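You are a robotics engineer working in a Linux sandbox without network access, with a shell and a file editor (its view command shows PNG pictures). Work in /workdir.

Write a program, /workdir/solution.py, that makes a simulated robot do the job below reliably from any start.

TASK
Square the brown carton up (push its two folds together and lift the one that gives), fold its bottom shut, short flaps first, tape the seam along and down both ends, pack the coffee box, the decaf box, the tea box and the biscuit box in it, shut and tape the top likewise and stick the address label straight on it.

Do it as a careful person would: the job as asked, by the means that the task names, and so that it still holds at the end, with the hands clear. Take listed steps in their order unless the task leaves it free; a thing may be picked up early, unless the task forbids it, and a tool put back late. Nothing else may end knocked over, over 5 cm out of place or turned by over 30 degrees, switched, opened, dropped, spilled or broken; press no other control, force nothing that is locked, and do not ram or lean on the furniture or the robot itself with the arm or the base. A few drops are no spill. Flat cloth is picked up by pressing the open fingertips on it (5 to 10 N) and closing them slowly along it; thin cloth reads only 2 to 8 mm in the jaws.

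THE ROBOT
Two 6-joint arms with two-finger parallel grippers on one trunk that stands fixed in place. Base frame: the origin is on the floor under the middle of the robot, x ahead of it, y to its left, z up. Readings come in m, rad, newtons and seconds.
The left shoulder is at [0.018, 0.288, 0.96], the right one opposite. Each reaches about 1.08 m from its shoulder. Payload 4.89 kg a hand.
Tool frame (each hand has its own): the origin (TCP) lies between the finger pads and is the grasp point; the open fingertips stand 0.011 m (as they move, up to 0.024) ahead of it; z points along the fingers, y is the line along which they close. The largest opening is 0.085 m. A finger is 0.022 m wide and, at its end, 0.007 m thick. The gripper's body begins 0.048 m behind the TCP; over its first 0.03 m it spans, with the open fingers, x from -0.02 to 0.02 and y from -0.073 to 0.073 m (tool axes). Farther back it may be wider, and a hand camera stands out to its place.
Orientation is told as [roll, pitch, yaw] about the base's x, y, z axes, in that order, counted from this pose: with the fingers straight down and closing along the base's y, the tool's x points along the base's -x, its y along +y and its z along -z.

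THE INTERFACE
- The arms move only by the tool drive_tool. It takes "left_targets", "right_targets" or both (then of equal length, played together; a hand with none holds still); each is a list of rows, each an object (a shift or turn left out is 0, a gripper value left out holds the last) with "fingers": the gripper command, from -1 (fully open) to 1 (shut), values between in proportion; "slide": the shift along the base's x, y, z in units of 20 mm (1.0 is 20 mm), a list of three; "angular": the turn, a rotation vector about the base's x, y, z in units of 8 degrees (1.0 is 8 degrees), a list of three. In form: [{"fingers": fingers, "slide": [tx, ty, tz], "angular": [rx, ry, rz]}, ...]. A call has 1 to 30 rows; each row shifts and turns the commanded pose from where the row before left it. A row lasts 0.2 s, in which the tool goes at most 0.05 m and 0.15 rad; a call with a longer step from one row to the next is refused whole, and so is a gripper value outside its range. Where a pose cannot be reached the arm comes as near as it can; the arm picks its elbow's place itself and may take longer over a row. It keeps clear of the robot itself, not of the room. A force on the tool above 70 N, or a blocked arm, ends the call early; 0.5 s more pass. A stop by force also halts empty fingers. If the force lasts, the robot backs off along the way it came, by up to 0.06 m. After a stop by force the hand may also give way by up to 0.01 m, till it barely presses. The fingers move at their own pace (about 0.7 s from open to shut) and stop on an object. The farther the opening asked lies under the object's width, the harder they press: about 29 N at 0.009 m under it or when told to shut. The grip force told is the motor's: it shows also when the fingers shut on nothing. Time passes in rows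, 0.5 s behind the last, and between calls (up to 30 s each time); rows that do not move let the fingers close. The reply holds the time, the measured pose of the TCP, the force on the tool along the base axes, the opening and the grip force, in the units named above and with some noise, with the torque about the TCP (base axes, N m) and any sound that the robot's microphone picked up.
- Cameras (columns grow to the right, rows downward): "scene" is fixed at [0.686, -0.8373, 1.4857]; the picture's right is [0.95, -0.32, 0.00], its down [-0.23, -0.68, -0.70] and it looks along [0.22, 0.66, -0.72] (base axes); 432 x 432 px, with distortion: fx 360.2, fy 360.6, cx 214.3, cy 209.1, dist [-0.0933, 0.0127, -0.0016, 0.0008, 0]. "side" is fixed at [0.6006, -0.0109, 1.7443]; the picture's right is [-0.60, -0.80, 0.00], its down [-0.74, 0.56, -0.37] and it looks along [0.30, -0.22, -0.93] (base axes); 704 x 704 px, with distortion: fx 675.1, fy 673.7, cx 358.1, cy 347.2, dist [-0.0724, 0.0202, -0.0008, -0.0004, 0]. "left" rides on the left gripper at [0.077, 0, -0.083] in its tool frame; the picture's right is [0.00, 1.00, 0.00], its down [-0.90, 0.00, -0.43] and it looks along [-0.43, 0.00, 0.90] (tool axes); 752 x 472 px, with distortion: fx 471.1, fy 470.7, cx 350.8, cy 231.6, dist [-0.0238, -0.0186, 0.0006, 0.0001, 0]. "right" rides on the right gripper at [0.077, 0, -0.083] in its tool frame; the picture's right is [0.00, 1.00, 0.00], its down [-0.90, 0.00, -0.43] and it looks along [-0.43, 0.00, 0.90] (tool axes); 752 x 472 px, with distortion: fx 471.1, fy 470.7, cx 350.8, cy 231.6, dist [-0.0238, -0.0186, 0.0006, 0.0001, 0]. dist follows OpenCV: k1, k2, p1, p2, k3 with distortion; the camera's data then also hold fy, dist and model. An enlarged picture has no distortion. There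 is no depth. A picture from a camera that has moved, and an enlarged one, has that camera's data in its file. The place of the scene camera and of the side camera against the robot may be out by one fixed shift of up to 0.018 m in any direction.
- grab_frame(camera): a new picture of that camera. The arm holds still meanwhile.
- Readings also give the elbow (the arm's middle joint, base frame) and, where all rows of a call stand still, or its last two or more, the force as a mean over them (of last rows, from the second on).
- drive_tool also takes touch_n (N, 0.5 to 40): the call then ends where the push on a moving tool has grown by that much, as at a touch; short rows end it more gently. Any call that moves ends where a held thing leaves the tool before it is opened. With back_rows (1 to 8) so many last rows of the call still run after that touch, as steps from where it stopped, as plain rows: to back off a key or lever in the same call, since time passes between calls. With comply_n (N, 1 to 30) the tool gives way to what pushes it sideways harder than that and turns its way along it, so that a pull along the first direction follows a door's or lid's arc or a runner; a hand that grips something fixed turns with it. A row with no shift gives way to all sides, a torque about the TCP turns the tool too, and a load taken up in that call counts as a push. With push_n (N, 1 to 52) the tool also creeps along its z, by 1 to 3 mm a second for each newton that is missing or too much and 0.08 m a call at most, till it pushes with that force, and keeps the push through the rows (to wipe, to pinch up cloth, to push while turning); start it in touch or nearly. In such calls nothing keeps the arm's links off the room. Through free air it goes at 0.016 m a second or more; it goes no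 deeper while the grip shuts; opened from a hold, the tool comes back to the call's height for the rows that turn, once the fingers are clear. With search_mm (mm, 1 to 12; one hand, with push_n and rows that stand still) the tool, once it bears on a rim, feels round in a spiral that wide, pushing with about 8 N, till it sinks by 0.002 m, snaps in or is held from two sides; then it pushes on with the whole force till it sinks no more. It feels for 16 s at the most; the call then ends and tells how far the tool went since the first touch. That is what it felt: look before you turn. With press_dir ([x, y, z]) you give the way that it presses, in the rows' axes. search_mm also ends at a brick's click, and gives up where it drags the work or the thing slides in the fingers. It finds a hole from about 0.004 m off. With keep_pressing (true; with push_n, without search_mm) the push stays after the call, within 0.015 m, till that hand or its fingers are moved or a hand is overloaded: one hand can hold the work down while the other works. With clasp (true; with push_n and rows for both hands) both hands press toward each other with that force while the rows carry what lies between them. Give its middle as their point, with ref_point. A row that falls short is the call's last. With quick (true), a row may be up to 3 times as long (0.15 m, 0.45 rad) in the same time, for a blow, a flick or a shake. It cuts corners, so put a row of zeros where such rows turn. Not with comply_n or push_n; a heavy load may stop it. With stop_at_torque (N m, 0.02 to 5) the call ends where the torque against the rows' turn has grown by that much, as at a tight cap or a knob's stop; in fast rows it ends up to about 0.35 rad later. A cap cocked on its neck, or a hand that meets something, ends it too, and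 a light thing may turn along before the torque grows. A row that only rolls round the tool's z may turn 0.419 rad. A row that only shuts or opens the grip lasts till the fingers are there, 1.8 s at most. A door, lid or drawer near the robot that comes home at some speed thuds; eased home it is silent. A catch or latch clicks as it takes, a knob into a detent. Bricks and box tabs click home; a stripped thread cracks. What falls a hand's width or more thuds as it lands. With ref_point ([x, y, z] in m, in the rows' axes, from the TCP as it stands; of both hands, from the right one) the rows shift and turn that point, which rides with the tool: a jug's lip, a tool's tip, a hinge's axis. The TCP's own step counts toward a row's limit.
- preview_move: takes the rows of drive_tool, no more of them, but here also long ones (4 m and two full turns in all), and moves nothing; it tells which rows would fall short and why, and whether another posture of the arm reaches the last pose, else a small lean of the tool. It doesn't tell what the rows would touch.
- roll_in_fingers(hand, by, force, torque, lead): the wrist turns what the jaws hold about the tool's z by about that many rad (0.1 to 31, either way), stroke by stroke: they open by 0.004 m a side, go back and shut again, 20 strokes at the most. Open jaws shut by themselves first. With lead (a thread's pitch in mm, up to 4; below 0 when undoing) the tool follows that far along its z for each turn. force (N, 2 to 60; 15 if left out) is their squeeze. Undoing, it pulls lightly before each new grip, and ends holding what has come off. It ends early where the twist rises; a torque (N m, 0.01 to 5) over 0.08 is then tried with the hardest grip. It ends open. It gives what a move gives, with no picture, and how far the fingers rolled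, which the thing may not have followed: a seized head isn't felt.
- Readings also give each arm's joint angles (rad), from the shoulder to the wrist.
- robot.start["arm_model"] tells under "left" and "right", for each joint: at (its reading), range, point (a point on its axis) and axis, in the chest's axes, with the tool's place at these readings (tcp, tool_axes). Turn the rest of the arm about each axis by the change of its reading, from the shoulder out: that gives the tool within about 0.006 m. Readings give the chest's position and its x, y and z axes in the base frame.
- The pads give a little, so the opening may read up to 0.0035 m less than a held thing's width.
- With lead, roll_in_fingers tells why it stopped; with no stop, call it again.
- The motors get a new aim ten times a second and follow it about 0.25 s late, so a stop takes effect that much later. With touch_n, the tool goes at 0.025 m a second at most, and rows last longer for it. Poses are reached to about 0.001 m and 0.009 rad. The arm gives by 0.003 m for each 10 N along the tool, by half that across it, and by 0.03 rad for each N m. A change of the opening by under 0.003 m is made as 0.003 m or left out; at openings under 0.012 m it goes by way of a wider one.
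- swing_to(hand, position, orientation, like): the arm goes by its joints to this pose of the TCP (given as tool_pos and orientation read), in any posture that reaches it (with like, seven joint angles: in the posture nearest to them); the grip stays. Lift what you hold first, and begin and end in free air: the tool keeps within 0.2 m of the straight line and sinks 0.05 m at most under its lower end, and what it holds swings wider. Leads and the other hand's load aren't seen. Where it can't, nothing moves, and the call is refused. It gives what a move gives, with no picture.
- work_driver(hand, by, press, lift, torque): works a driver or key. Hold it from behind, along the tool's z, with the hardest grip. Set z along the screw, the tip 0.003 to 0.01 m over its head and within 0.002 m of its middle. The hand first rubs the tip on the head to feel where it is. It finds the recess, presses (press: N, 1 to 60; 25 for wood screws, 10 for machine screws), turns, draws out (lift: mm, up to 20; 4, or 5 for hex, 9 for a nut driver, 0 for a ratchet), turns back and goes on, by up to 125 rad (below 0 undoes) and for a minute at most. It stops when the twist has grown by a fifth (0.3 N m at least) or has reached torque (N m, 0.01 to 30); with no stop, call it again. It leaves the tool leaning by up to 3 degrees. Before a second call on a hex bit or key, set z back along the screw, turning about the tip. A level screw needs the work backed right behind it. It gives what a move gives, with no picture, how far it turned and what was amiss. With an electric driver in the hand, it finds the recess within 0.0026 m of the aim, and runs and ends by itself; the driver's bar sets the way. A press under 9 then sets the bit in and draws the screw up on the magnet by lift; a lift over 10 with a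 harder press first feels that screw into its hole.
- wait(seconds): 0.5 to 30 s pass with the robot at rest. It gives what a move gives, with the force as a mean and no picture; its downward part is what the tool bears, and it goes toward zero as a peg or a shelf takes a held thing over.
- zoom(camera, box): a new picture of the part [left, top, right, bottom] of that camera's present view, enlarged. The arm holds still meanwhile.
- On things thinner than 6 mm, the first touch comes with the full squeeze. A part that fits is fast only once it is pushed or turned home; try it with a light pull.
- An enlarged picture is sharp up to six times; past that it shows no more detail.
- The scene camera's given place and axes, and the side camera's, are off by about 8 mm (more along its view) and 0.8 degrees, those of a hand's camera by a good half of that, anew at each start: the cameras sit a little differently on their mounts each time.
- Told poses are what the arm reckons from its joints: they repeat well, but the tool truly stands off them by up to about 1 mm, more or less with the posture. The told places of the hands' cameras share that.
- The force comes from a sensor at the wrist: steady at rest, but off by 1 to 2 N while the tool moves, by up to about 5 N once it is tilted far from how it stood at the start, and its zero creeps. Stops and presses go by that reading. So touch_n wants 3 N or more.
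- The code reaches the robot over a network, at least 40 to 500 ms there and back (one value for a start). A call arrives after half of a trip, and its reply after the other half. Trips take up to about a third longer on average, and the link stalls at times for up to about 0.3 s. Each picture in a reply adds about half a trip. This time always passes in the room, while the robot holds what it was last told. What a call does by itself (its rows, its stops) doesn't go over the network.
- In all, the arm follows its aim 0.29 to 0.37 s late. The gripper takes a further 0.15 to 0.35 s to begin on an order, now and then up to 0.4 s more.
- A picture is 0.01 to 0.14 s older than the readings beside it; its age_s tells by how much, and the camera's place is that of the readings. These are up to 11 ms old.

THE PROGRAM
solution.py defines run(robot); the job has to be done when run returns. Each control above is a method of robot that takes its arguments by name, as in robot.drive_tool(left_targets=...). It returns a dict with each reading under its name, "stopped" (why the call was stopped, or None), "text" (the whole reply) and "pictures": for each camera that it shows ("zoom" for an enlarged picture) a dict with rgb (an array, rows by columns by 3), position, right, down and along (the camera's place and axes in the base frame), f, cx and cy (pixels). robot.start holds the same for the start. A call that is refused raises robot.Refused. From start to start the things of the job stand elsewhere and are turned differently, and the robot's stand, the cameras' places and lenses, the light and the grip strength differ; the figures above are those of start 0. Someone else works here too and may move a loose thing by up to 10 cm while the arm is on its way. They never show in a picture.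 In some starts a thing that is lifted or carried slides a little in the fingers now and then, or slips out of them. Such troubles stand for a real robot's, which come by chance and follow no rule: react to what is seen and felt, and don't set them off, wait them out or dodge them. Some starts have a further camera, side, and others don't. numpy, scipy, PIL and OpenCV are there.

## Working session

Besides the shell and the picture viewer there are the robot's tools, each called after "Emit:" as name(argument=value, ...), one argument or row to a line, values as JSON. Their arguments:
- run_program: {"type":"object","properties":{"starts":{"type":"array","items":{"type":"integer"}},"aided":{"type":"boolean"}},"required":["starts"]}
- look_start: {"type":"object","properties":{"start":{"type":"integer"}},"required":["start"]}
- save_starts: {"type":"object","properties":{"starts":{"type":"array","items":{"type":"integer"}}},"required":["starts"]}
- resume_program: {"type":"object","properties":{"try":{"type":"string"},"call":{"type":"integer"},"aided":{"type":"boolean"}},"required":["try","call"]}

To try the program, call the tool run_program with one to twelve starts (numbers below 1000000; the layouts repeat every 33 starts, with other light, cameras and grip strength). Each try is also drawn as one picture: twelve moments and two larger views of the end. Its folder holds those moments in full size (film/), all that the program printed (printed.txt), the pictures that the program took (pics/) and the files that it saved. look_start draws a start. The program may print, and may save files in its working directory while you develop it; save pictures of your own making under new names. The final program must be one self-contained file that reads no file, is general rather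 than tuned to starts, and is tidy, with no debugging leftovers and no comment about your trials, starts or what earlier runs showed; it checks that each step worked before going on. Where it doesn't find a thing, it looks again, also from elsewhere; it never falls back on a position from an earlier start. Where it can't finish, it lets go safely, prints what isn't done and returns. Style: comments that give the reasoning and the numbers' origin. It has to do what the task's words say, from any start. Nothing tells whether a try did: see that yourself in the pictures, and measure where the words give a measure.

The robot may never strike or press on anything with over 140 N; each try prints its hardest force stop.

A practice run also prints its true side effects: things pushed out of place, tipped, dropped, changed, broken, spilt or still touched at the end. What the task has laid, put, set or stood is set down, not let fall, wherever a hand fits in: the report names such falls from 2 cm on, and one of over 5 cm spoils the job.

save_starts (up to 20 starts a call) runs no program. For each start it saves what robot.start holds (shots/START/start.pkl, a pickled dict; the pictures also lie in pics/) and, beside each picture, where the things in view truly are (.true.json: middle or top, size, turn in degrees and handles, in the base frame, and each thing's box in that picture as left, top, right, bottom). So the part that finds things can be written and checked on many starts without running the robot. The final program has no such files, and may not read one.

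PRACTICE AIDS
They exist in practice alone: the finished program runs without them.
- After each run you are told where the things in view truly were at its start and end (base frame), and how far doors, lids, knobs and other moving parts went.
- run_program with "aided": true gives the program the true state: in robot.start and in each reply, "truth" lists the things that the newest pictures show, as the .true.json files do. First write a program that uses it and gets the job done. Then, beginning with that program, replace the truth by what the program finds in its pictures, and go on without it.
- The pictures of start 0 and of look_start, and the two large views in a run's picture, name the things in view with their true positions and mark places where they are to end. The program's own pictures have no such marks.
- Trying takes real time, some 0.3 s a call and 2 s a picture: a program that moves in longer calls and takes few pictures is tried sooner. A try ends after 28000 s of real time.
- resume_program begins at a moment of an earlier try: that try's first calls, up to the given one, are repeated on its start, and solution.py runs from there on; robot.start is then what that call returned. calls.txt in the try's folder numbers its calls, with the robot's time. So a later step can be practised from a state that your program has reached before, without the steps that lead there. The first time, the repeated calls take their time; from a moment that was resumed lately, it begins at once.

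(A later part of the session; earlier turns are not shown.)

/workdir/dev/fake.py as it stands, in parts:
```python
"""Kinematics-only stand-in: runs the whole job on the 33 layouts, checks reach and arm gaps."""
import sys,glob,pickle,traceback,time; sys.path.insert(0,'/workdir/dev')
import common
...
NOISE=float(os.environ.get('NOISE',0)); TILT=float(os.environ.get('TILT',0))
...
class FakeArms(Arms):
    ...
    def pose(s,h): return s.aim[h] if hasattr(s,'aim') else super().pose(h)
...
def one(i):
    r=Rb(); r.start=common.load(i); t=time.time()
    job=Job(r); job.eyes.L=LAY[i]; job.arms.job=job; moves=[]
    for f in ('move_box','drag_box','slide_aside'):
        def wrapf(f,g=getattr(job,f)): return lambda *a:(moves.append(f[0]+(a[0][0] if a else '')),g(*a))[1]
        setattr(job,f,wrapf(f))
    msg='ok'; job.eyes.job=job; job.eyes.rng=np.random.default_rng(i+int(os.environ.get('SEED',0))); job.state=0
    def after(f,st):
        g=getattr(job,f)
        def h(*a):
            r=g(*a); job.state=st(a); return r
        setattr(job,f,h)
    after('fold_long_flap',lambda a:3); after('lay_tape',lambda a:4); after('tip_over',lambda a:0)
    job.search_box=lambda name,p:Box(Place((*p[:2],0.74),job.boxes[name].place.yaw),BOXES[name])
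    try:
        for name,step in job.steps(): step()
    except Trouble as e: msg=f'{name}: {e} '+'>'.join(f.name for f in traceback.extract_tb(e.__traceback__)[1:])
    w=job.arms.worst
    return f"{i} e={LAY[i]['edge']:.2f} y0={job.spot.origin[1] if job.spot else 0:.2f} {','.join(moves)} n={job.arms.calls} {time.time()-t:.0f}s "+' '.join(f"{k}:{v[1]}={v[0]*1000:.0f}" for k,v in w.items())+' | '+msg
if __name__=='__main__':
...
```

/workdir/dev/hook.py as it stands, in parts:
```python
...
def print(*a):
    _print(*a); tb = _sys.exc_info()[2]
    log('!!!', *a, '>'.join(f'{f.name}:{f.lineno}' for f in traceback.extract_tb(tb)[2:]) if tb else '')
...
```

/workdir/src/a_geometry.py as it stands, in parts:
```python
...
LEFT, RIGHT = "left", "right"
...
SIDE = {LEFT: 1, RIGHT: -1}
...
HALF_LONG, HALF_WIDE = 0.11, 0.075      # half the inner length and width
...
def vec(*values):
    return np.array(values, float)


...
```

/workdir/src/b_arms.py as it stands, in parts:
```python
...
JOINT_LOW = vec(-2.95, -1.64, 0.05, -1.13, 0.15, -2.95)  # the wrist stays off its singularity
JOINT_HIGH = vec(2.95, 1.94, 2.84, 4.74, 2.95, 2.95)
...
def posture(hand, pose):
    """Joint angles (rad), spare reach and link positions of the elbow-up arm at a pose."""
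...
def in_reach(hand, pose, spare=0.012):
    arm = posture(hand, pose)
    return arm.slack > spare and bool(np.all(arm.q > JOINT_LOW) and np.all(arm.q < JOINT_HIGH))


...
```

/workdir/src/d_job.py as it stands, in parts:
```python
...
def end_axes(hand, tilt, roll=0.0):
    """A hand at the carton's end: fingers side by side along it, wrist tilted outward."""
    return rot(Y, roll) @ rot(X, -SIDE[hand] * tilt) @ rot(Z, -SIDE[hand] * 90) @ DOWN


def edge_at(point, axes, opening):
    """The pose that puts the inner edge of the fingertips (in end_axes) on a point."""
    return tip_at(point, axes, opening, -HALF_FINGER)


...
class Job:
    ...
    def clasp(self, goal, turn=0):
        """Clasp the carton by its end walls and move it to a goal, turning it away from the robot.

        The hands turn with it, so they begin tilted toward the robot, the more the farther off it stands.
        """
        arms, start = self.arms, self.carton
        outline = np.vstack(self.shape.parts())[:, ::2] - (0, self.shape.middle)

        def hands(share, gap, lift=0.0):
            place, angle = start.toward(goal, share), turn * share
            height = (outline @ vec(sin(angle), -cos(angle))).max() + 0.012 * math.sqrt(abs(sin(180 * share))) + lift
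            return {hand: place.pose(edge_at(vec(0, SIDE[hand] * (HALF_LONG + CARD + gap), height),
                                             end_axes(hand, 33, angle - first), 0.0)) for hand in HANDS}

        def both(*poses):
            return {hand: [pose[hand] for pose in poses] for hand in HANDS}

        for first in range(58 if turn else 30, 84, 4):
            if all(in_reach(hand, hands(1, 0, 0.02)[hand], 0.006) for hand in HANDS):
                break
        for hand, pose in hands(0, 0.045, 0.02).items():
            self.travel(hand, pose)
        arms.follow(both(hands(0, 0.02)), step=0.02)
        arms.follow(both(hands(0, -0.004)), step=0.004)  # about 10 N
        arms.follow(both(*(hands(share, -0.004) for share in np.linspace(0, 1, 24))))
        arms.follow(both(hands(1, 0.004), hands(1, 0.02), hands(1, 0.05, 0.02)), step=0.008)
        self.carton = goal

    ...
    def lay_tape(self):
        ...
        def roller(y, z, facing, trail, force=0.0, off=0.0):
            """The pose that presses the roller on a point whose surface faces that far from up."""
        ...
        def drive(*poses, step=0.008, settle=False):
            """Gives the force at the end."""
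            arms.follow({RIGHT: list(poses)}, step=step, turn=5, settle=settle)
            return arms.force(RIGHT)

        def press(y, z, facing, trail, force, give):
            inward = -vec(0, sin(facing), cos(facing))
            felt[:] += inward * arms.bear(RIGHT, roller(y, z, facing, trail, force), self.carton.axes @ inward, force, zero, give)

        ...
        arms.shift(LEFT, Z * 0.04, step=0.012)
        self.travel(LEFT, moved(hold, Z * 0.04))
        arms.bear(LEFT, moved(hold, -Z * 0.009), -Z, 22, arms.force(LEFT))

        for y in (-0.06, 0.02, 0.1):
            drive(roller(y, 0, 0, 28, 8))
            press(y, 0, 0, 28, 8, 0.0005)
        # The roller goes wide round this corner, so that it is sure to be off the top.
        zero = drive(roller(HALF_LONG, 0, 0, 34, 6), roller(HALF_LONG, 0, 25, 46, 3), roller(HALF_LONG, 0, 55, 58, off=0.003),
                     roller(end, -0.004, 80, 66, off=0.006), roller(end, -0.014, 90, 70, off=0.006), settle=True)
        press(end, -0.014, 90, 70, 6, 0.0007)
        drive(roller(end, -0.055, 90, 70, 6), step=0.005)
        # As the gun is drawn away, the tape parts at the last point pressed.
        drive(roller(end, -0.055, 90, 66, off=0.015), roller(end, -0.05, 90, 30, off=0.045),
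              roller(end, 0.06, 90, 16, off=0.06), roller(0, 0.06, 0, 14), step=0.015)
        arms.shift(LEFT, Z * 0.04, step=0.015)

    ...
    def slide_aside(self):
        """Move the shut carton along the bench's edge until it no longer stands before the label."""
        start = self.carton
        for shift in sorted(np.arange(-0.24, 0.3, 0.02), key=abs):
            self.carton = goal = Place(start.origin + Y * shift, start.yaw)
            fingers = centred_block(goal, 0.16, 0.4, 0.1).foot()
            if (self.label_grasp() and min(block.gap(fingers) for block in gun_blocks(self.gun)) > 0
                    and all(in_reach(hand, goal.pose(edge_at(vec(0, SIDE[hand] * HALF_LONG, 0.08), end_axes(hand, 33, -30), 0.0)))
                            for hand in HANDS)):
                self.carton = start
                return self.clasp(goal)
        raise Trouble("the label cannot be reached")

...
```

```bash
cd /workdir; cat > dev/ed.py <<'E'
class F:
    def __init__(s,n):
        import glob; s.p=n if '/' in n else glob.glob(f'/workdir/src/{n}_*.py')[0]; s.s=open(s.p).read()
    def rep(s,a,b,n=1):
        assert s.s.count(a)==n,(s.s.count(a),a); s.s=s.s.replace(a,b); s.save()
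    def between(s,a,b,new):
        i=s.s.index(a); j=s.s.index(b,i); s.s=s.s[:i]+new+s.s[j:]; s.save()
    def save(s): open(s.p,'w').write(s.s)
E
python3 - <<'E'
import sys; sys.path.insert(0,'/workdir/dev')
from ed import F
d=F('d')
d.rep('''        zero = drive(roller(HALF_LONG, 0, 0, 34, 6), roller(HALF_LONG, 0, 25, 46, 3), roller(HALF_LONG, 0, 55, 58, off=0.003),
                     roller(end, -0.004, 80, 66, off=0.006), roller(end, -0.014, 90, 70, off=0.006), settle=True)
        press(end, -0.014, 90, 70, 6, 0.0007)
        drive(roller(end, -0.055, 90, 70, 6), step=0.005)
''','''        steep = next((trail for trail in (70, 68) if in_reach(RIGHT, roller(end, -0.055, 90, trail, 6), 0)), 66)
        zero = drive(roller(HALF_LONG, 0, 0, 34, 6), roller(HALF_LONG, 0, 25, 46, 3), roller(HALF_LONG, 0, 55, 58, off=0.003),
                     roller(end, -0.004, 80, 66, off=0.006), roller(end, -0.014, 90, steep, off=0.006), settle=True)
        press(end, -0.014, 90, steep, 6, 0.0007)
        drive(roller(end, -0.055, 90, steep, 6), step=0.005)
''')
d.rep('''            if all(in_reach(hand, hands(1, 0, 0.02)[hand], 0.006) for hand in HANDS):
''','''            if all(in_reach(hand, hands(share, gap, 0.02)[hand], 0.006) for hand in HANDS for share in (0, 1) for gap in (0, 0.05)):
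''')
d.rep('''                    and all(in_reach(hand, goal.pose(edge_at(vec(0, SIDE[hand] * HALF_LONG, 0.08), end_axes(hand, 33, -30), 0.0)))
                            for hand in HANDS)):''','''                    and all(in_reach(hand, goal.pose(edge_at(vec(0, SIDE[hand] * y, 0.08), end_axes(hand, 33, -38), 0.0)))
                            for hand in HANDS for y in (HALF_LONG, HALF_LONG + 0.055))):''')
f=F('/workdir/dev/fake.py')
f.rep("    w=job.arms.worst\n","    OK={'arms@fold_short_f':0.008,'arms@fold_long_fl':-0.012,'arms@fold':0.018,'hand-fixed@take_gun':-0.004,'hand-fixed@grip':-0.004,'arms@stick_label':0.028,'arms@lay_tape':0.03}\n    w={k:v for k,v in job.arms.worst.items() if v[0]<OK.get(k,9)}\n")
E
NOISE=0.003 TILT=12 SEED=50 python3 dev/fake.py 0 1 5 7 11 28 29 2>&1 | cut -c1-260; python3 dev/build.py dev
```

```text
0 e=0.64 y0=-0.12 mc,mt,mb,s n=330 18s  | ok
1 e=0.48 y0=-0.16  n=289 11s joint@lay_tape:1596=-23 | ok
5 e=0.53 y0=-0.09 md,mt n=305 15s joint@lay_tape:1596=-31 | ok
7 e=0.58 y0=-0.18 mc,md,dd,md,mt,s n=333 19s  | ok
11 e=0.58 y0=-0.19 mc,mb,s n=317 18s  | ok
28 e=0.60 y0=-0.15 md n=296 12s  | ok
29 e=0.69 y0=-0.06 mc,md,mt,mb,md,dd,s n=347 23s arms@see_carton:1035=29 arms@lay_tape:1591=0 | ok
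```

```bash
cd /workdir; cat src/[a-d]_*.py | sed -n '1586,1597p'; python3 - <<'E'
import sys; sys.path.insert(0,'/workdir/dev')
import os; os.environ.update(NOISE='0.003',TILT='12',SEED='50')
import fake
from fake import *
old=FakeArms._send
def send(s,batch,touch):
    old(s,batch,touch)
    for row in batch:
        for h in row:
            q=posture(h,row[h]).q
            if min((q-JOINT_LOW).min(),(JOINT_HIGH-q).min())<-0.01: print(h,q.round(3),row[h].p.round(3))
FakeArms._send=send
print(one(5))
E
```

```text
        for y in (-0.06, 0.02, 0.1):
            drive(roller(y, 0, 0, 28, 8))
            press(y, 0, 0, 28, 8, 0.0005)
        # The roller goes wide round this corner, so that it is sure to be off the top.
        steep = next((trail for trail in (70, 68) if in_reach(RIGHT, roller(end, -0.055, 90, trail, 6), 0)), 66)
        zero = drive(roller(HALF_LONG, 0, 0, 34, 6), roller(HALF_LONG, 0, 25, 46, 3), roller(HALF_LONG, 0, 55, 58, off=0.003),
                     roller(end, -0.004, 80, 66, off=0.006), roller(end, -0.014, 90, steep, off=0.006), settle=True)
        press(end, -0.014, 90, steep, 6, 0.0007)
        drive(roller(end, -0.055, 90, steep, 6), step=0.005)
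        # As the gun is drawn away, the tape parts at the last point pressed.
        drive(roller(end, -0.055, 90, 66, off=0.015), roller(end, -0.05, 90, 30, off=0.045),
              roller(end, 0.06, 90, 16, off=0.06), roller(0, 0.06, 0, 14), step=0.015)
right [0.799 0.438 1.761 3.533 2.119 2.981] [0.558 0.103 1.164]
right [0.773 0.417 1.79  3.545 2.094 2.977] [0.562 0.089 1.165]
right [0.747 0.397 1.819 3.556 2.067 2.973] [0.567 0.075 1.166]
right [0.72  0.377 1.846 3.567 2.04  2.969] [0.571 0.06  1.167]
right [0.692 0.357 1.872 3.577 2.012 2.964] [0.575 0.046 1.168]
right [0.799 0.55  1.813 3.698 2.119 2.981] [0.558 0.103 1.092]
right [0.773 0.532 1.843 3.713 2.094 2.977] [0.562 0.089 1.093]
right [0.747 0.513 1.873 3.727 2.067 2.973] [0.567 0.075 1.094]
right [0.72  0.495 1.901 3.74  2.04  2.969] [0.571 0.06  1.095]
right [0.692 0.478 1.928 3.753 2.012 2.964] [0.575 0.046 1.096]
5 e=0.53 y0=-0.09 md,mt n=305 14s joint@lay_tape:1596=-31 | ok
```

```bash
cd /workdir && wc -l src/* dev/*.py
```

```text
   165 src/a_geometry.py
   290 src/b_arms.py
   376 src/c_eyes.py
   962 src/d_job.py
    19 dev/build.py
    56 dev/common.py
    21 dev/e_gun.py
    38 dev/e_label.py
    16 dev/e_thr.py
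     8 dev/ed.py
    78 dev/fake.py
   113 dev/hook.py
    26 dev/lay2.py
    22 dev/layouts.py
    23 dev/mock.py
    30 dev/mont.py
    20 dev/s_tape.py
    21 dev/s_tape2.py
     6 dev/t2.py
    23 dev/t_cart.py
    18 dev/t_cart2.py
    20 dev/t_gun.py
    28 dev/vis.py
    27 dev/x_long.py
   166 dev/x_roll.py
    26 dev/x_sq.py
   226 dev/x_tape.py
   190 dev/xlib.py
  3014 total
```

```bash
cd /workdir && cat src/a_geometry.py src/b_arms.py
```

```text
"""Square a flat carton, tape its bottom, pack four boxes, tape its top and label it.

Lengths are in metres, angles in degrees unless a name says otherwise, forces in newtons.
Everything is found with the two hand cameras and by touch. The carton is worked at the
bench's near edge, where both arms reach it. In the carton's own axes x points away from
the robot across the seam, y to the left along the seam and z up from the bench.
"""
import itertools
import math
import re
from collections import Counter, namedtuple

import cv2
import numpy as np
from scipy.optimize import least_squares
from scipy.spatial.transform import Rotation

X, Y, Z = np.eye(3)
LEFT, RIGHT = "left", "right"
HANDS = (LEFT, RIGHT)
SIDE = {LEFT: 1, RIGHT: -1}
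OTHER = {LEFT: RIGHT, RIGHT: LEFT}

# The carton, as measured on it. Its creases turn about the card's inner face.
CARD = 0.0035
HALF_LONG, HALF_WIDE = 0.11, 0.075      # half the inner length and width
LONG_HINGE, SHORT_HINGE = 0.051, 0.047  # flap creases, from the middle of the walls
FLAP = 0.075
HALF_TUBE = LONG_HINGE + FLAP           # middle of the walls to the edge of an open flap
HALF_SHUT = LONG_HINGE + CARD           # middle of the walls to the outside of a shut end
HALF_FLAT = HALF_LONG + HALF_WIDE       # middle of the flat carton to either fold

# The goods (length, width, height), in the order in which the task names them.
BOXES = {"coffee": (0.090, 0.056, 0.042), "decaf": (0.090, 0.056, 0.042),
         "tea": (0.075, 0.052, 0.040), "biscuit": (0.085, 0.048, 0.038)}

# The tape gun, lying on its side: x from the handle's middle to the nose, z up.
GUN_GRIP = np.array([0.047, 0.0, 0.0325])  # as near the heavy roll as the fingers fit
GUN_HUB = np.array([0.1205, 0.0264, 0.029])
GUN_ROLLER = np.array([0.228, -0.034, 0.029])
ROLLER_RADIUS = 0.012
HANDLE_WIDTH = 0.022

# The label lies on the feeder and overhangs its front.
LABEL_LONG, LABEL_WIDE, LABEL_HEIGHT = 0.160, 0.062, 0.075


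class Trouble(Exception):
    """A step went wrong. It is begun again, from what is seen then."""


def vec(*values):
    return np.array(values, float)


def unit(v):
    return np.asarray(v, float) / np.linalg.norm(v)


def sin(degrees):
    return np.sin(np.radians(degrees))


def cos(degrees):
    return np.cos(np.radians(degrees))


def rot(axis, degrees):
    return Rotation.from_rotvec(unit(axis) * math.radians(degrees)).as_matrix()


def rotvec(matrix):
    return Rotation.from_matrix(matrix).as_rotvec()


def wrap(degrees, period=360):
    return (degrees + period / 2) % period - period / 2


def span(first, last, step):
    """Evenly spaced values from first to last, no farther apart than step."""
    return np.linspace(first, last, int(abs(last - first) / step) + 2)


# A hand's TCP, its axes (columns) and its opening; an opening of None holds the last one.
Pose = namedtuple("Pose", "p R w", defaults=[None])
DOWN = np.diag([-1.0, 1.0, -1.0])  # fingers down, closing along y, camera toward the robot
OPEN = 0.085
HALF_FINGER = 0.011


def tip_length(opening):
    """How far the fingertips stand ahead of the TCP; they advance as they close."""
    return float(np.interp(opening, [0.02, 0.04, 0.06, OPEN], [0.0241, 0.0224, 0.019, 0.011]))


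def tip_at(point, axes, opening, across=0.0):
    """The pose that puts the fingers' end (shifted along the tool's x) on a point."""
    return Pose(point - axes @ vec(across, 0, tip_length(opening)), axes, opening)


def moved(pose, shift):
    return pose._replace(p=pose.p + shift)


def lean(toward, tilt, spin=0.0):
    """Axes of a hand spun about the vertical, its wrist then tilted toward a heading."""
    return rot(rot(Z, toward) @ Y, tilt) @ rot(Z, spin) @ DOWN


class Place:
    """A point on the bench and a heading: the axes of a thing that stands there."""

    def __init__(self, origin, yaw):
        self.origin, self.yaw = np.asarray(origin, float), float(yaw)
        self.axes = rot(Z, yaw)

    def at(self, x=0.0, y=0.0, z=0.0):
        return self.origin + self.axes @ vec(x, y, z)

    def points(self, local):
        return self.origin + np.asarray(local) @ self.axes.T

    def local(self, points):
        return (np.asarray(points) - self.origin) @ self.axes

    def pose(self, local):
        return Pose(self.points(local.p), self.axes @ local.R, local.w)

    def shifted(self, x=0.0, y=0.0, turn=0.0):
        return Place(self.at(x, y), self.yaw + turn)

    def toward(self, other, share, turn_share=None):
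        turn = wrap(other.yaw - self.yaw) * (share if turn_share is None else turn_share)
        return Place(self.origin + (other.origin - self.origin) * share, self.yaw + turn)

    def near(self, other, distance, angle, period=360):
        return (np.linalg.norm(self.origin - other.origin) < distance
                and abs(wrap(self.yaw - other.yaw, period)) < angle)


class Block:
    """A box-shaped obstacle, given by two opposite corners in the axes of a place."""

    def __init__(self, place, low, high):
        self.place, self.low, self.high = place, np.asarray(low, float), np.asarray(high, float)

    def gap(self, balls):
        """The least distance to any of the balls (rows of x, y, z, radius)."""
        p = self.place.local(balls[:, :3])
        outside = np.maximum(self.low - p, p - self.high)
        distance = np.linalg.norm(np.maximum(outside, 0), axis=1) + np.minimum(outside.max(1), 0)
        return float((distance - balls[:, 3]).min())

    def foot(self):
        """Small balls all over its foot, to measure gaps on the bench."""
        grid = itertools.product(span(self.low[0], self.high[0], 0.02), span(self.low[1], self.high[1], 0.02), [0.01])
        points = self.place.points(list(grid))
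        return np.c_[points, np.full(len(points), 0.001)]


def centred_block(place, length, width, height):
    return Block(place, (-length / 2, -width / 2, 0), (length / 2, width / 2, height))


# ---------------------------------------------------------------- the arms

# Link lengths, first-joint positions and joint ranges (rad) from the robot's arm model.
UPPER_ARM, FOREARM, WRIST_OFFSET, WRIST, TOOL = 0.4254, 0.392, 0.134, 0.1, 0.242
SHOULDER = {hand: vec(0.06, 0.42 * SIDE[hand], 0.96) for hand in HANDS}
JOINT_LOW = vec(-2.95, -1.64, 0.05, -1.13, 0.15, -2.95)  # the wrist stays off its singularity
JOINT_HIGH = vec(2.95, 1.94, 2.84, 4.74, 2.95, 2.95)
GIVE = 0.0004  # metres that a pressing hand and the carton give for each newton

Posture = namedtuple("Posture", "q slack elbow bend wrist normal")


def posture(hand, pose):
    """Joint angles (rad), spare reach and link positions of the elbow-up arm at a pose."""
    s = -SIDE[hand]
    z = pose.R[:, 2]
    wrist = pose.p - TOOL * z - SHOULDER[hand]
    heading = (math.atan2(wrist[1], wrist[0])
               - s * math.asin(min(1.0, WRIST_OFFSET / math.hypot(wrist[0], wrist[1]))))
    out = vec(math.cos(heading), math.sin(heading), 0)
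    normal = s * np.cross(Z, out)
    q5 = math.acos(np.clip(z @ normal, -1, 1))
    pitch = math.atan2(-z @ out, -z[2])
    link = math.cos(pitch) * out - math.sin(pitch) * Z
    bend = wrist - WRIST * link
    reach = math.hypot(bend @ out, bend[2])
    q3 = math.acos(np.clip((reach ** 2 - UPPER_ARM ** 2 - FOREARM ** 2) / (2 * UPPER_ARM * FOREARM), -1, 1))
    q2 = math.atan2(bend @ out, bend[2]) - math.atan2(FOREARM * math.sin(q3), UPPER_ARM + FOREARM * math.cos(q3))
    q4 = (q2 + q3 - pitch + 1.337) % (2 * math.pi) - 1.337
    q6 = s * math.atan2(-pose.R[:, 0] @ np.cross(z, link), -pose.R[:, 0] @ link)
    elbow = UPPER_ARM * (math.sin(q2) * out + math.cos(q2) * Z)
    return Posture(vec(s * heading, q2, q3, q4, q5, q6), UPPER_ARM + FOREARM - reach,
                   elbow + SHOULDER[hand], bend + SHOULDER[hand], wrist + SHOULDER[hand], normal)


def pose_from_joints(hand, q, opening=None):
    s = -SIDE[hand]
    out = vec(math.cos(s * q[0]), math.sin(s * q[0]), 0)
    normal = s * np.cross(Z, out)
    pitch = q[1] + q[2] - q[3]
    link = math.cos(pitch) * out - math.sin(pitch) * Z
    wrist = (SHOULDER[hand] + WRIST * link + WRIST_OFFSET * normal
             + UPPER_ARM * (math.sin(q[1]) * out + math.cos(q[1]) * Z)
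             + FOREARM * (math.sin(q[1] + q[2]) * out + math.cos(q[1] + q[2]) * Z))
    z = normal * math.cos(q[4]) - (math.sin(pitch) * out + math.cos(pitch) * Z) * math.sin(q[4])
    x = -math.cos(q[5]) * link - math.sin(s * q[5]) * np.cross(z, link)
    return Pose(wrist + TOOL * z, np.c_[x, np.cross(z, x), z], opening)


def in_reach(hand, pose, spare=0.012):
    arm = posture(hand, pose)
    return arm.slack > spare and bool(np.all(arm.q > JOINT_LOW) and np.all(arm.q < JOINT_HIGH))


def leaning_to_reach(hand, points, axes, opening, most=45):
    """The axes, tilted toward the shoulder no more than it takes to reach all the points."""
    back = SHOULDER[hand] - np.mean(points, axis=0)
    for tilt in range(0, most + 1, 3):
        tilted = rot(np.cross(Z, back), tilt) @ axes
        if all(in_reach(hand, tip_at(point, tilted, opening)) for point in points):
            return tilted
    raise Trouble(f"the {hand} arm does not reach {np.round(points[0], 2)}")


def rod(start, end, radius):
    """A row of balls that stands for a rounded rod."""
    count = int(np.linalg.norm(np.subtract(end, start)) / (0.8 * radius)) + 2
    return np.c_[np.linspace(start, end, count), np.full(count, radius)]


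def placed(balls, origin, axes):
    return np.c_[balls[:, :3] @ axes.T + origin, balls[:, 3]]


def hand_balls(opening):
    """The gripper with its camera, in the tool's axes."""
    tip = tip_length(opening)
    parts = [rod((0, 0, -0.23), (0, 0, -0.1), 0.04), rod((0, -0.02, -0.07), (0, 0.02, -0.07), 0.022),
             [(0.08, 0, -0.102, 0.026)], rod((-0.042, 0, -0.11), (-0.042, 0, -0.095), 0.017)]
    knuckle = np.interp(opening, [0, OPEN], [0.043, 0.056])
    for s in (1, -1):
        parts += [rod((0, s * knuckle, -0.08), (0, s * knuckle, -0.055), 0.02),
                  rod((0, s * knuckle, -0.05), (0, s * (opening / 2 + 0.014), tip - 0.047), 0.017),
                  rod((0, s * (opening / 2 + 0.004), tip - 0.04), (0, s * (opening / 2 + 0.003), tip - 0.009), 0.009)]
    return np.vstack(parts)


def arm_balls(hand, pose, load=None):
    """The whole arm at a pose, with what it carries (balls in the tool's axes)."""
    arm = posture(hand, pose)
    inward, link = arm.normal, (arm.wrist - arm.bend) / WRIST
    forearm_end = arm.bend - 0.127 * inward
    gripper = hand_balls(pose.w) if load is None else np.vstack([hand_balls(pose.w), load])
    return np.vstack([rod(SHOULDER[hand] + 0.138 * inward, arm.elbow + 0.138 * inward, 0.056),
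                      rod(arm.elbow, arm.elbow + 0.15 * inward, 0.06), rod(arm.elbow, forearm_end, 0.044),
                      [(*forearm_end, 0.066)], rod(forearm_end, arm.bend, 0.044),
                      rod(arm.bend - 0.025 * link, arm.wrist + 0.015 * link, 0.046),
                      placed(gripper, pose.p, pose.R)])


def ball_gap(first, second):
    distance = np.linalg.norm(first[:, None, :3] - second[None, :, :3], axis=2)
    return float((distance - first[:, 3:] - second[:, 3]).min())


class Arms:
    """Drives both hands through absolute poses and keeps track of what the robot was told."""

    def __init__(self, robot):
        self.robot, self.reply = robot, robot.start
        self.aim = {hand: self.pose(hand)._replace(w=OPEN) for hand in HANDS}
        self.load = dict.fromkeys(HANDS)  # balls of what each hand carries
        self.held = {}                    # the opening at which it was taken
        self.lost_at = None               # where a hand was when it last lost something
        self.pressing = {}                # hands that are to keep bearing on the work
        self.heard = set()                # sounds, since this was last emptied

    def pose(self, hand):
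        turn = Rotation.from_euler("xyz", self.reply[f"{hand}_orientation"]).as_matrix()
        return Pose(np.array(self.reply[f"{hand}_tool_pos"]), turn @ DOWN, self.opening(hand))

    def force(self, hand):
        return np.array(self.reply[f"{hand}_wrist_force"])

    def opening(self, hand):
        return self.reply[f"{hand}_gripper_width"]

    def follow(self, paths, step=0.04, turn=7.0, touch=None, settle=False):
        """Drive hands through lists of poses together. Tells whether a touch ended it.

        step and turn are the most that one row (0.2 s) may go, so they set the speed.
        With settle, rows of rest are added, over which the robot averages the force.
        """
        for hand in paths:
            self.pressing.pop(hand, None)
        count = max(map(len, paths.values()))
        paths = {hand: list(path) + [path[-1]] * (count - len(path)) for hand, path in paths.items()}
        rows = self._split(paths, step, turn)
        rows += rows[-1:] * (3 if settle else 0)
        interruptions = 0
        while rows:
            batch, rows = rows[:30], rows[30:]
            stop = self._send(batch, touch)
            if stop is None:
                continue
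            if "force on the tool changed" in stop:
                self._press_again()
                return True
            # Two parted fingers that leave a surface are reported as having lost something, and a
            # row that passes near the other arm can fall short; both only need carrying on.
            interruptions += 1
            if not ("held thing" in stop or "out of reach" in stop) or interruptions > 5:
                raise Trouble(stop)
            self._press_again()
            rest = batch[int(re.search(r"row (\d+)", stop).group(1)) - 1:] + rows or batch[-1:]
            rows = self._split({hand: [row[hand] for row in rest] for hand in paths}, step, turn)
        return False

    def go(self, hand, pose, **how):
        return self.follow({hand: [pose]}, **how)

    def shift(self, hand, by, **how):
        return self.go(hand, moved(self.aim[hand], by), **how)

    def grip(self, hand, opening):
        self.go(hand, self.aim[hand]._replace(w=opening))
        return self.opening(hand)

    def feel(self, hand, expected, way, within=0.016, force=4.0):
        """Feel along a way for a surface expected at a pose. Gives how much farther it lay, or None."""
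        if not self.follow({hand: [moved(expected, -way * within), moved(expected, way * within)]}, step=0.004, touch=force):
            return None
        return float((self.aim[hand].p - expected.p) @ way)

    def bear(self, hand, pose, way, force, zero, give=GIVE, tries=5):
        """Go to a pose, then along a way until the hand presses with a force, and keep pressing.

        zero is the force reading in free air. Gives how far the pose had to be corrected.
        """
        extra = 0.0
        for attempt in range(tries):
            self.go(hand, moved(pose, way * extra), step=0.006, settle=True)
            missing = force - (zero - self.force(hand)) @ way
            if abs(missing) < max(0.8, 0.15 * force) or attempt == tries - 1:
                break
            extra += np.clip(missing * give, -0.006, 0.006)
        if missing > 0.6 * force:
            raise Trouble(f"the {hand} hand finds nothing to press on")
        self.pressing[hand] = self.aim[hand]
        return extra

    def carry(self, hand, balls):
        self.load[hand], self.held[hand] = balls, self.opening(hand)

    def _press_again(self):
        """A stop makes both arms yield, so a hand that was pressing has to lean in again."""
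        if self.pressing:
            self._send([dict(self.pressing)], None)

    def _split(self, paths, step, turn):
        rows, last = [], {hand: self.aim[hand] for hand in paths}
        for goal in zip(*paths.values()):
            goal = {hand: pose if pose.w is not None else pose._replace(w=last[hand].w)
                    for hand, pose in zip(paths, goal)}
            shifts = {hand: goal[hand].p - last[hand].p for hand in paths}
            turns = {hand: rotvec(goal[hand].R @ last[hand].R.T) for hand in paths}
            count = max(1, *(math.ceil(max(np.linalg.norm(shifts[hand]) / step,
                                           np.linalg.norm(turns[hand]) / math.radians(turn))) for hand in paths))
            for share in np.arange(1, count + 1) / count:
                rows.append({hand: Pose(last[hand].p + shifts[hand] * share,
                                        Rotation.from_rotvec(turns[hand] * share).as_matrix() @ last[hand].R,
                                        goal[hand].w) for hand in paths})
            last = goal
        return rows

    def _send(self, batch, touch):
        """One call of the robot. Gives the reason why it ended early, or None."""
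        call = {} if touch is None else {"touch_n": touch}
        for hand in batch[0]:
            poses = [self.aim[hand]] + [row[hand] for row in batch]
            call[f"{hand}_targets"] = [{"slide": ((pose.p - last.p) / 0.02).tolist(),
                                        "angular": (np.degrees(rotvec(pose.R @ last.R.T)) / 8).tolist(),
                                        **({"fingers": 1 - 2 * pose.w / OPEN} if pose.w != last.w else {})}
                                       for last, pose in zip(poses, poses[1:])]
        self.reply = self.robot.drive_tool(**call)
        self.aim.update(batch[-1])
        lines = self.reply["text"].splitlines()
        self.heard.update(word for line in lines if line.startswith("heard") for word in re.findall(r"\w+", line))
        stop = next((line for line in lines if line.startswith("stopped") or "out of reach" in line), None)
        if stop:  # the robot now takes the measured poses for the commanded ones
            for hand in HANDS if self.reply["stopped"] else batch[0]:
                self.aim[hand] = self.pose(hand)._replace(w=self.aim[hand].w)
        for hand in HANDS:
            if self.load[hand] is not None and (stop and "held thing" in stop and f"({hand}" in stop
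                                                or self.opening(hand) < self.held[hand] - 0.002):
                self.load[hand], self.lost_at = None, self.pose(hand).p
                raise Trouble(f"the {hand} hand has lost what it carried")
        return stop

    def apart(self, hand, pose):
        """The gap that the other arm leaves to a hand at a pose."""
        return ball_gap(arm_balls(hand, pose._replace(w=self.aim[hand].w if pose.w is None else pose.w), self.load[hand]),
                        arm_balls(OTHER[hand], self.aim[OTHER[hand]], self.load[OTHER[hand]]))

    def route(self, hand, goal, obstacles, margin=0.012):
        """Poses that lead to the goal clear of the obstacles and the other arm, or None.

        The joints move evenly from pose to pose, which keeps them within their ranges. Where
        the direct way is blocked, both ends are lifted, and then also drawn toward the shoulder.
        """
        start = self.aim[hand]
        goal = goal if goal.w is not None else goal._replace(w=start.w)
        other = arm_balls(OTHER[hand], self.aim[OTHER[hand]], self.load[OTHER[hand]])
        widest = max(start.w, goal.w) if self.load[hand] is None else self.opening(hand)

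        def gaps(pose):
            balls = arm_balls(hand, pose._replace(w=widest), self.load[hand])
            return vec(ball_gap(balls, other) - 0.02, *(block.gap(balls) for block in obstacles))

        def between(first, second):
            q0, q1 = posture(hand, first).q, posture(hand, second).q
            count = int(max(np.abs(q1 - q0).max() / 0.08, np.linalg.norm(second.p - first.p) / 0.03)) + 1
            return [pose_from_joints(hand, q, goal.w) for q in np.linspace(q0, q1, count + 1)[1:]]

        def raised(pose, height, drawn):
            point = pose.p + drawn * unit((SHOULDER[hand] - pose.p) * (1, 1, 0))
            point[2] = max(point[2], height)
            axes = leaning_to_reach(hand, [point + pose.R[:, 2] * tip_length(goal.w)], pose.R, goal.w)
            return Pose(point, axes, goal.w)

        if not in_reach(hand, goal, 0.004):
            return None
        # An end that already lies closer than the margin may keep that distance.
        needed = np.minimum(margin, np.minimum(gaps(start), gaps(goal)) - 0.003)
        low = min(start.p[2], goal.p[2])
        for drawn, lift in itertools.product(((0, 0), (0.12, 0), (0, 0.12), (0.12, 0.12), (0.25, 0.25)),
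                                             (0, 0.05, 0.1, 0.16, 0.22, 0.3, 0.38)):
            try:
                stops = [start, raised(start, low + lift, 0), raised(start, low + lift, drawn[0]),
                         raised(goal, low + lift, drawn[1]), raised(goal, low + lift, 0), goal]
            except Trouble:
                continue
            path = [pose for first, second in zip(stops, stops[1:])
                    if np.linalg.norm(first.p - second.p) > 1e-6 or not np.allclose(first.R, second.R)
                    for pose in between(first, second)]
            if all(np.all(gaps(pose) >= needed) for pose in path):
                return path[:-1] + [goal]
        return None
```

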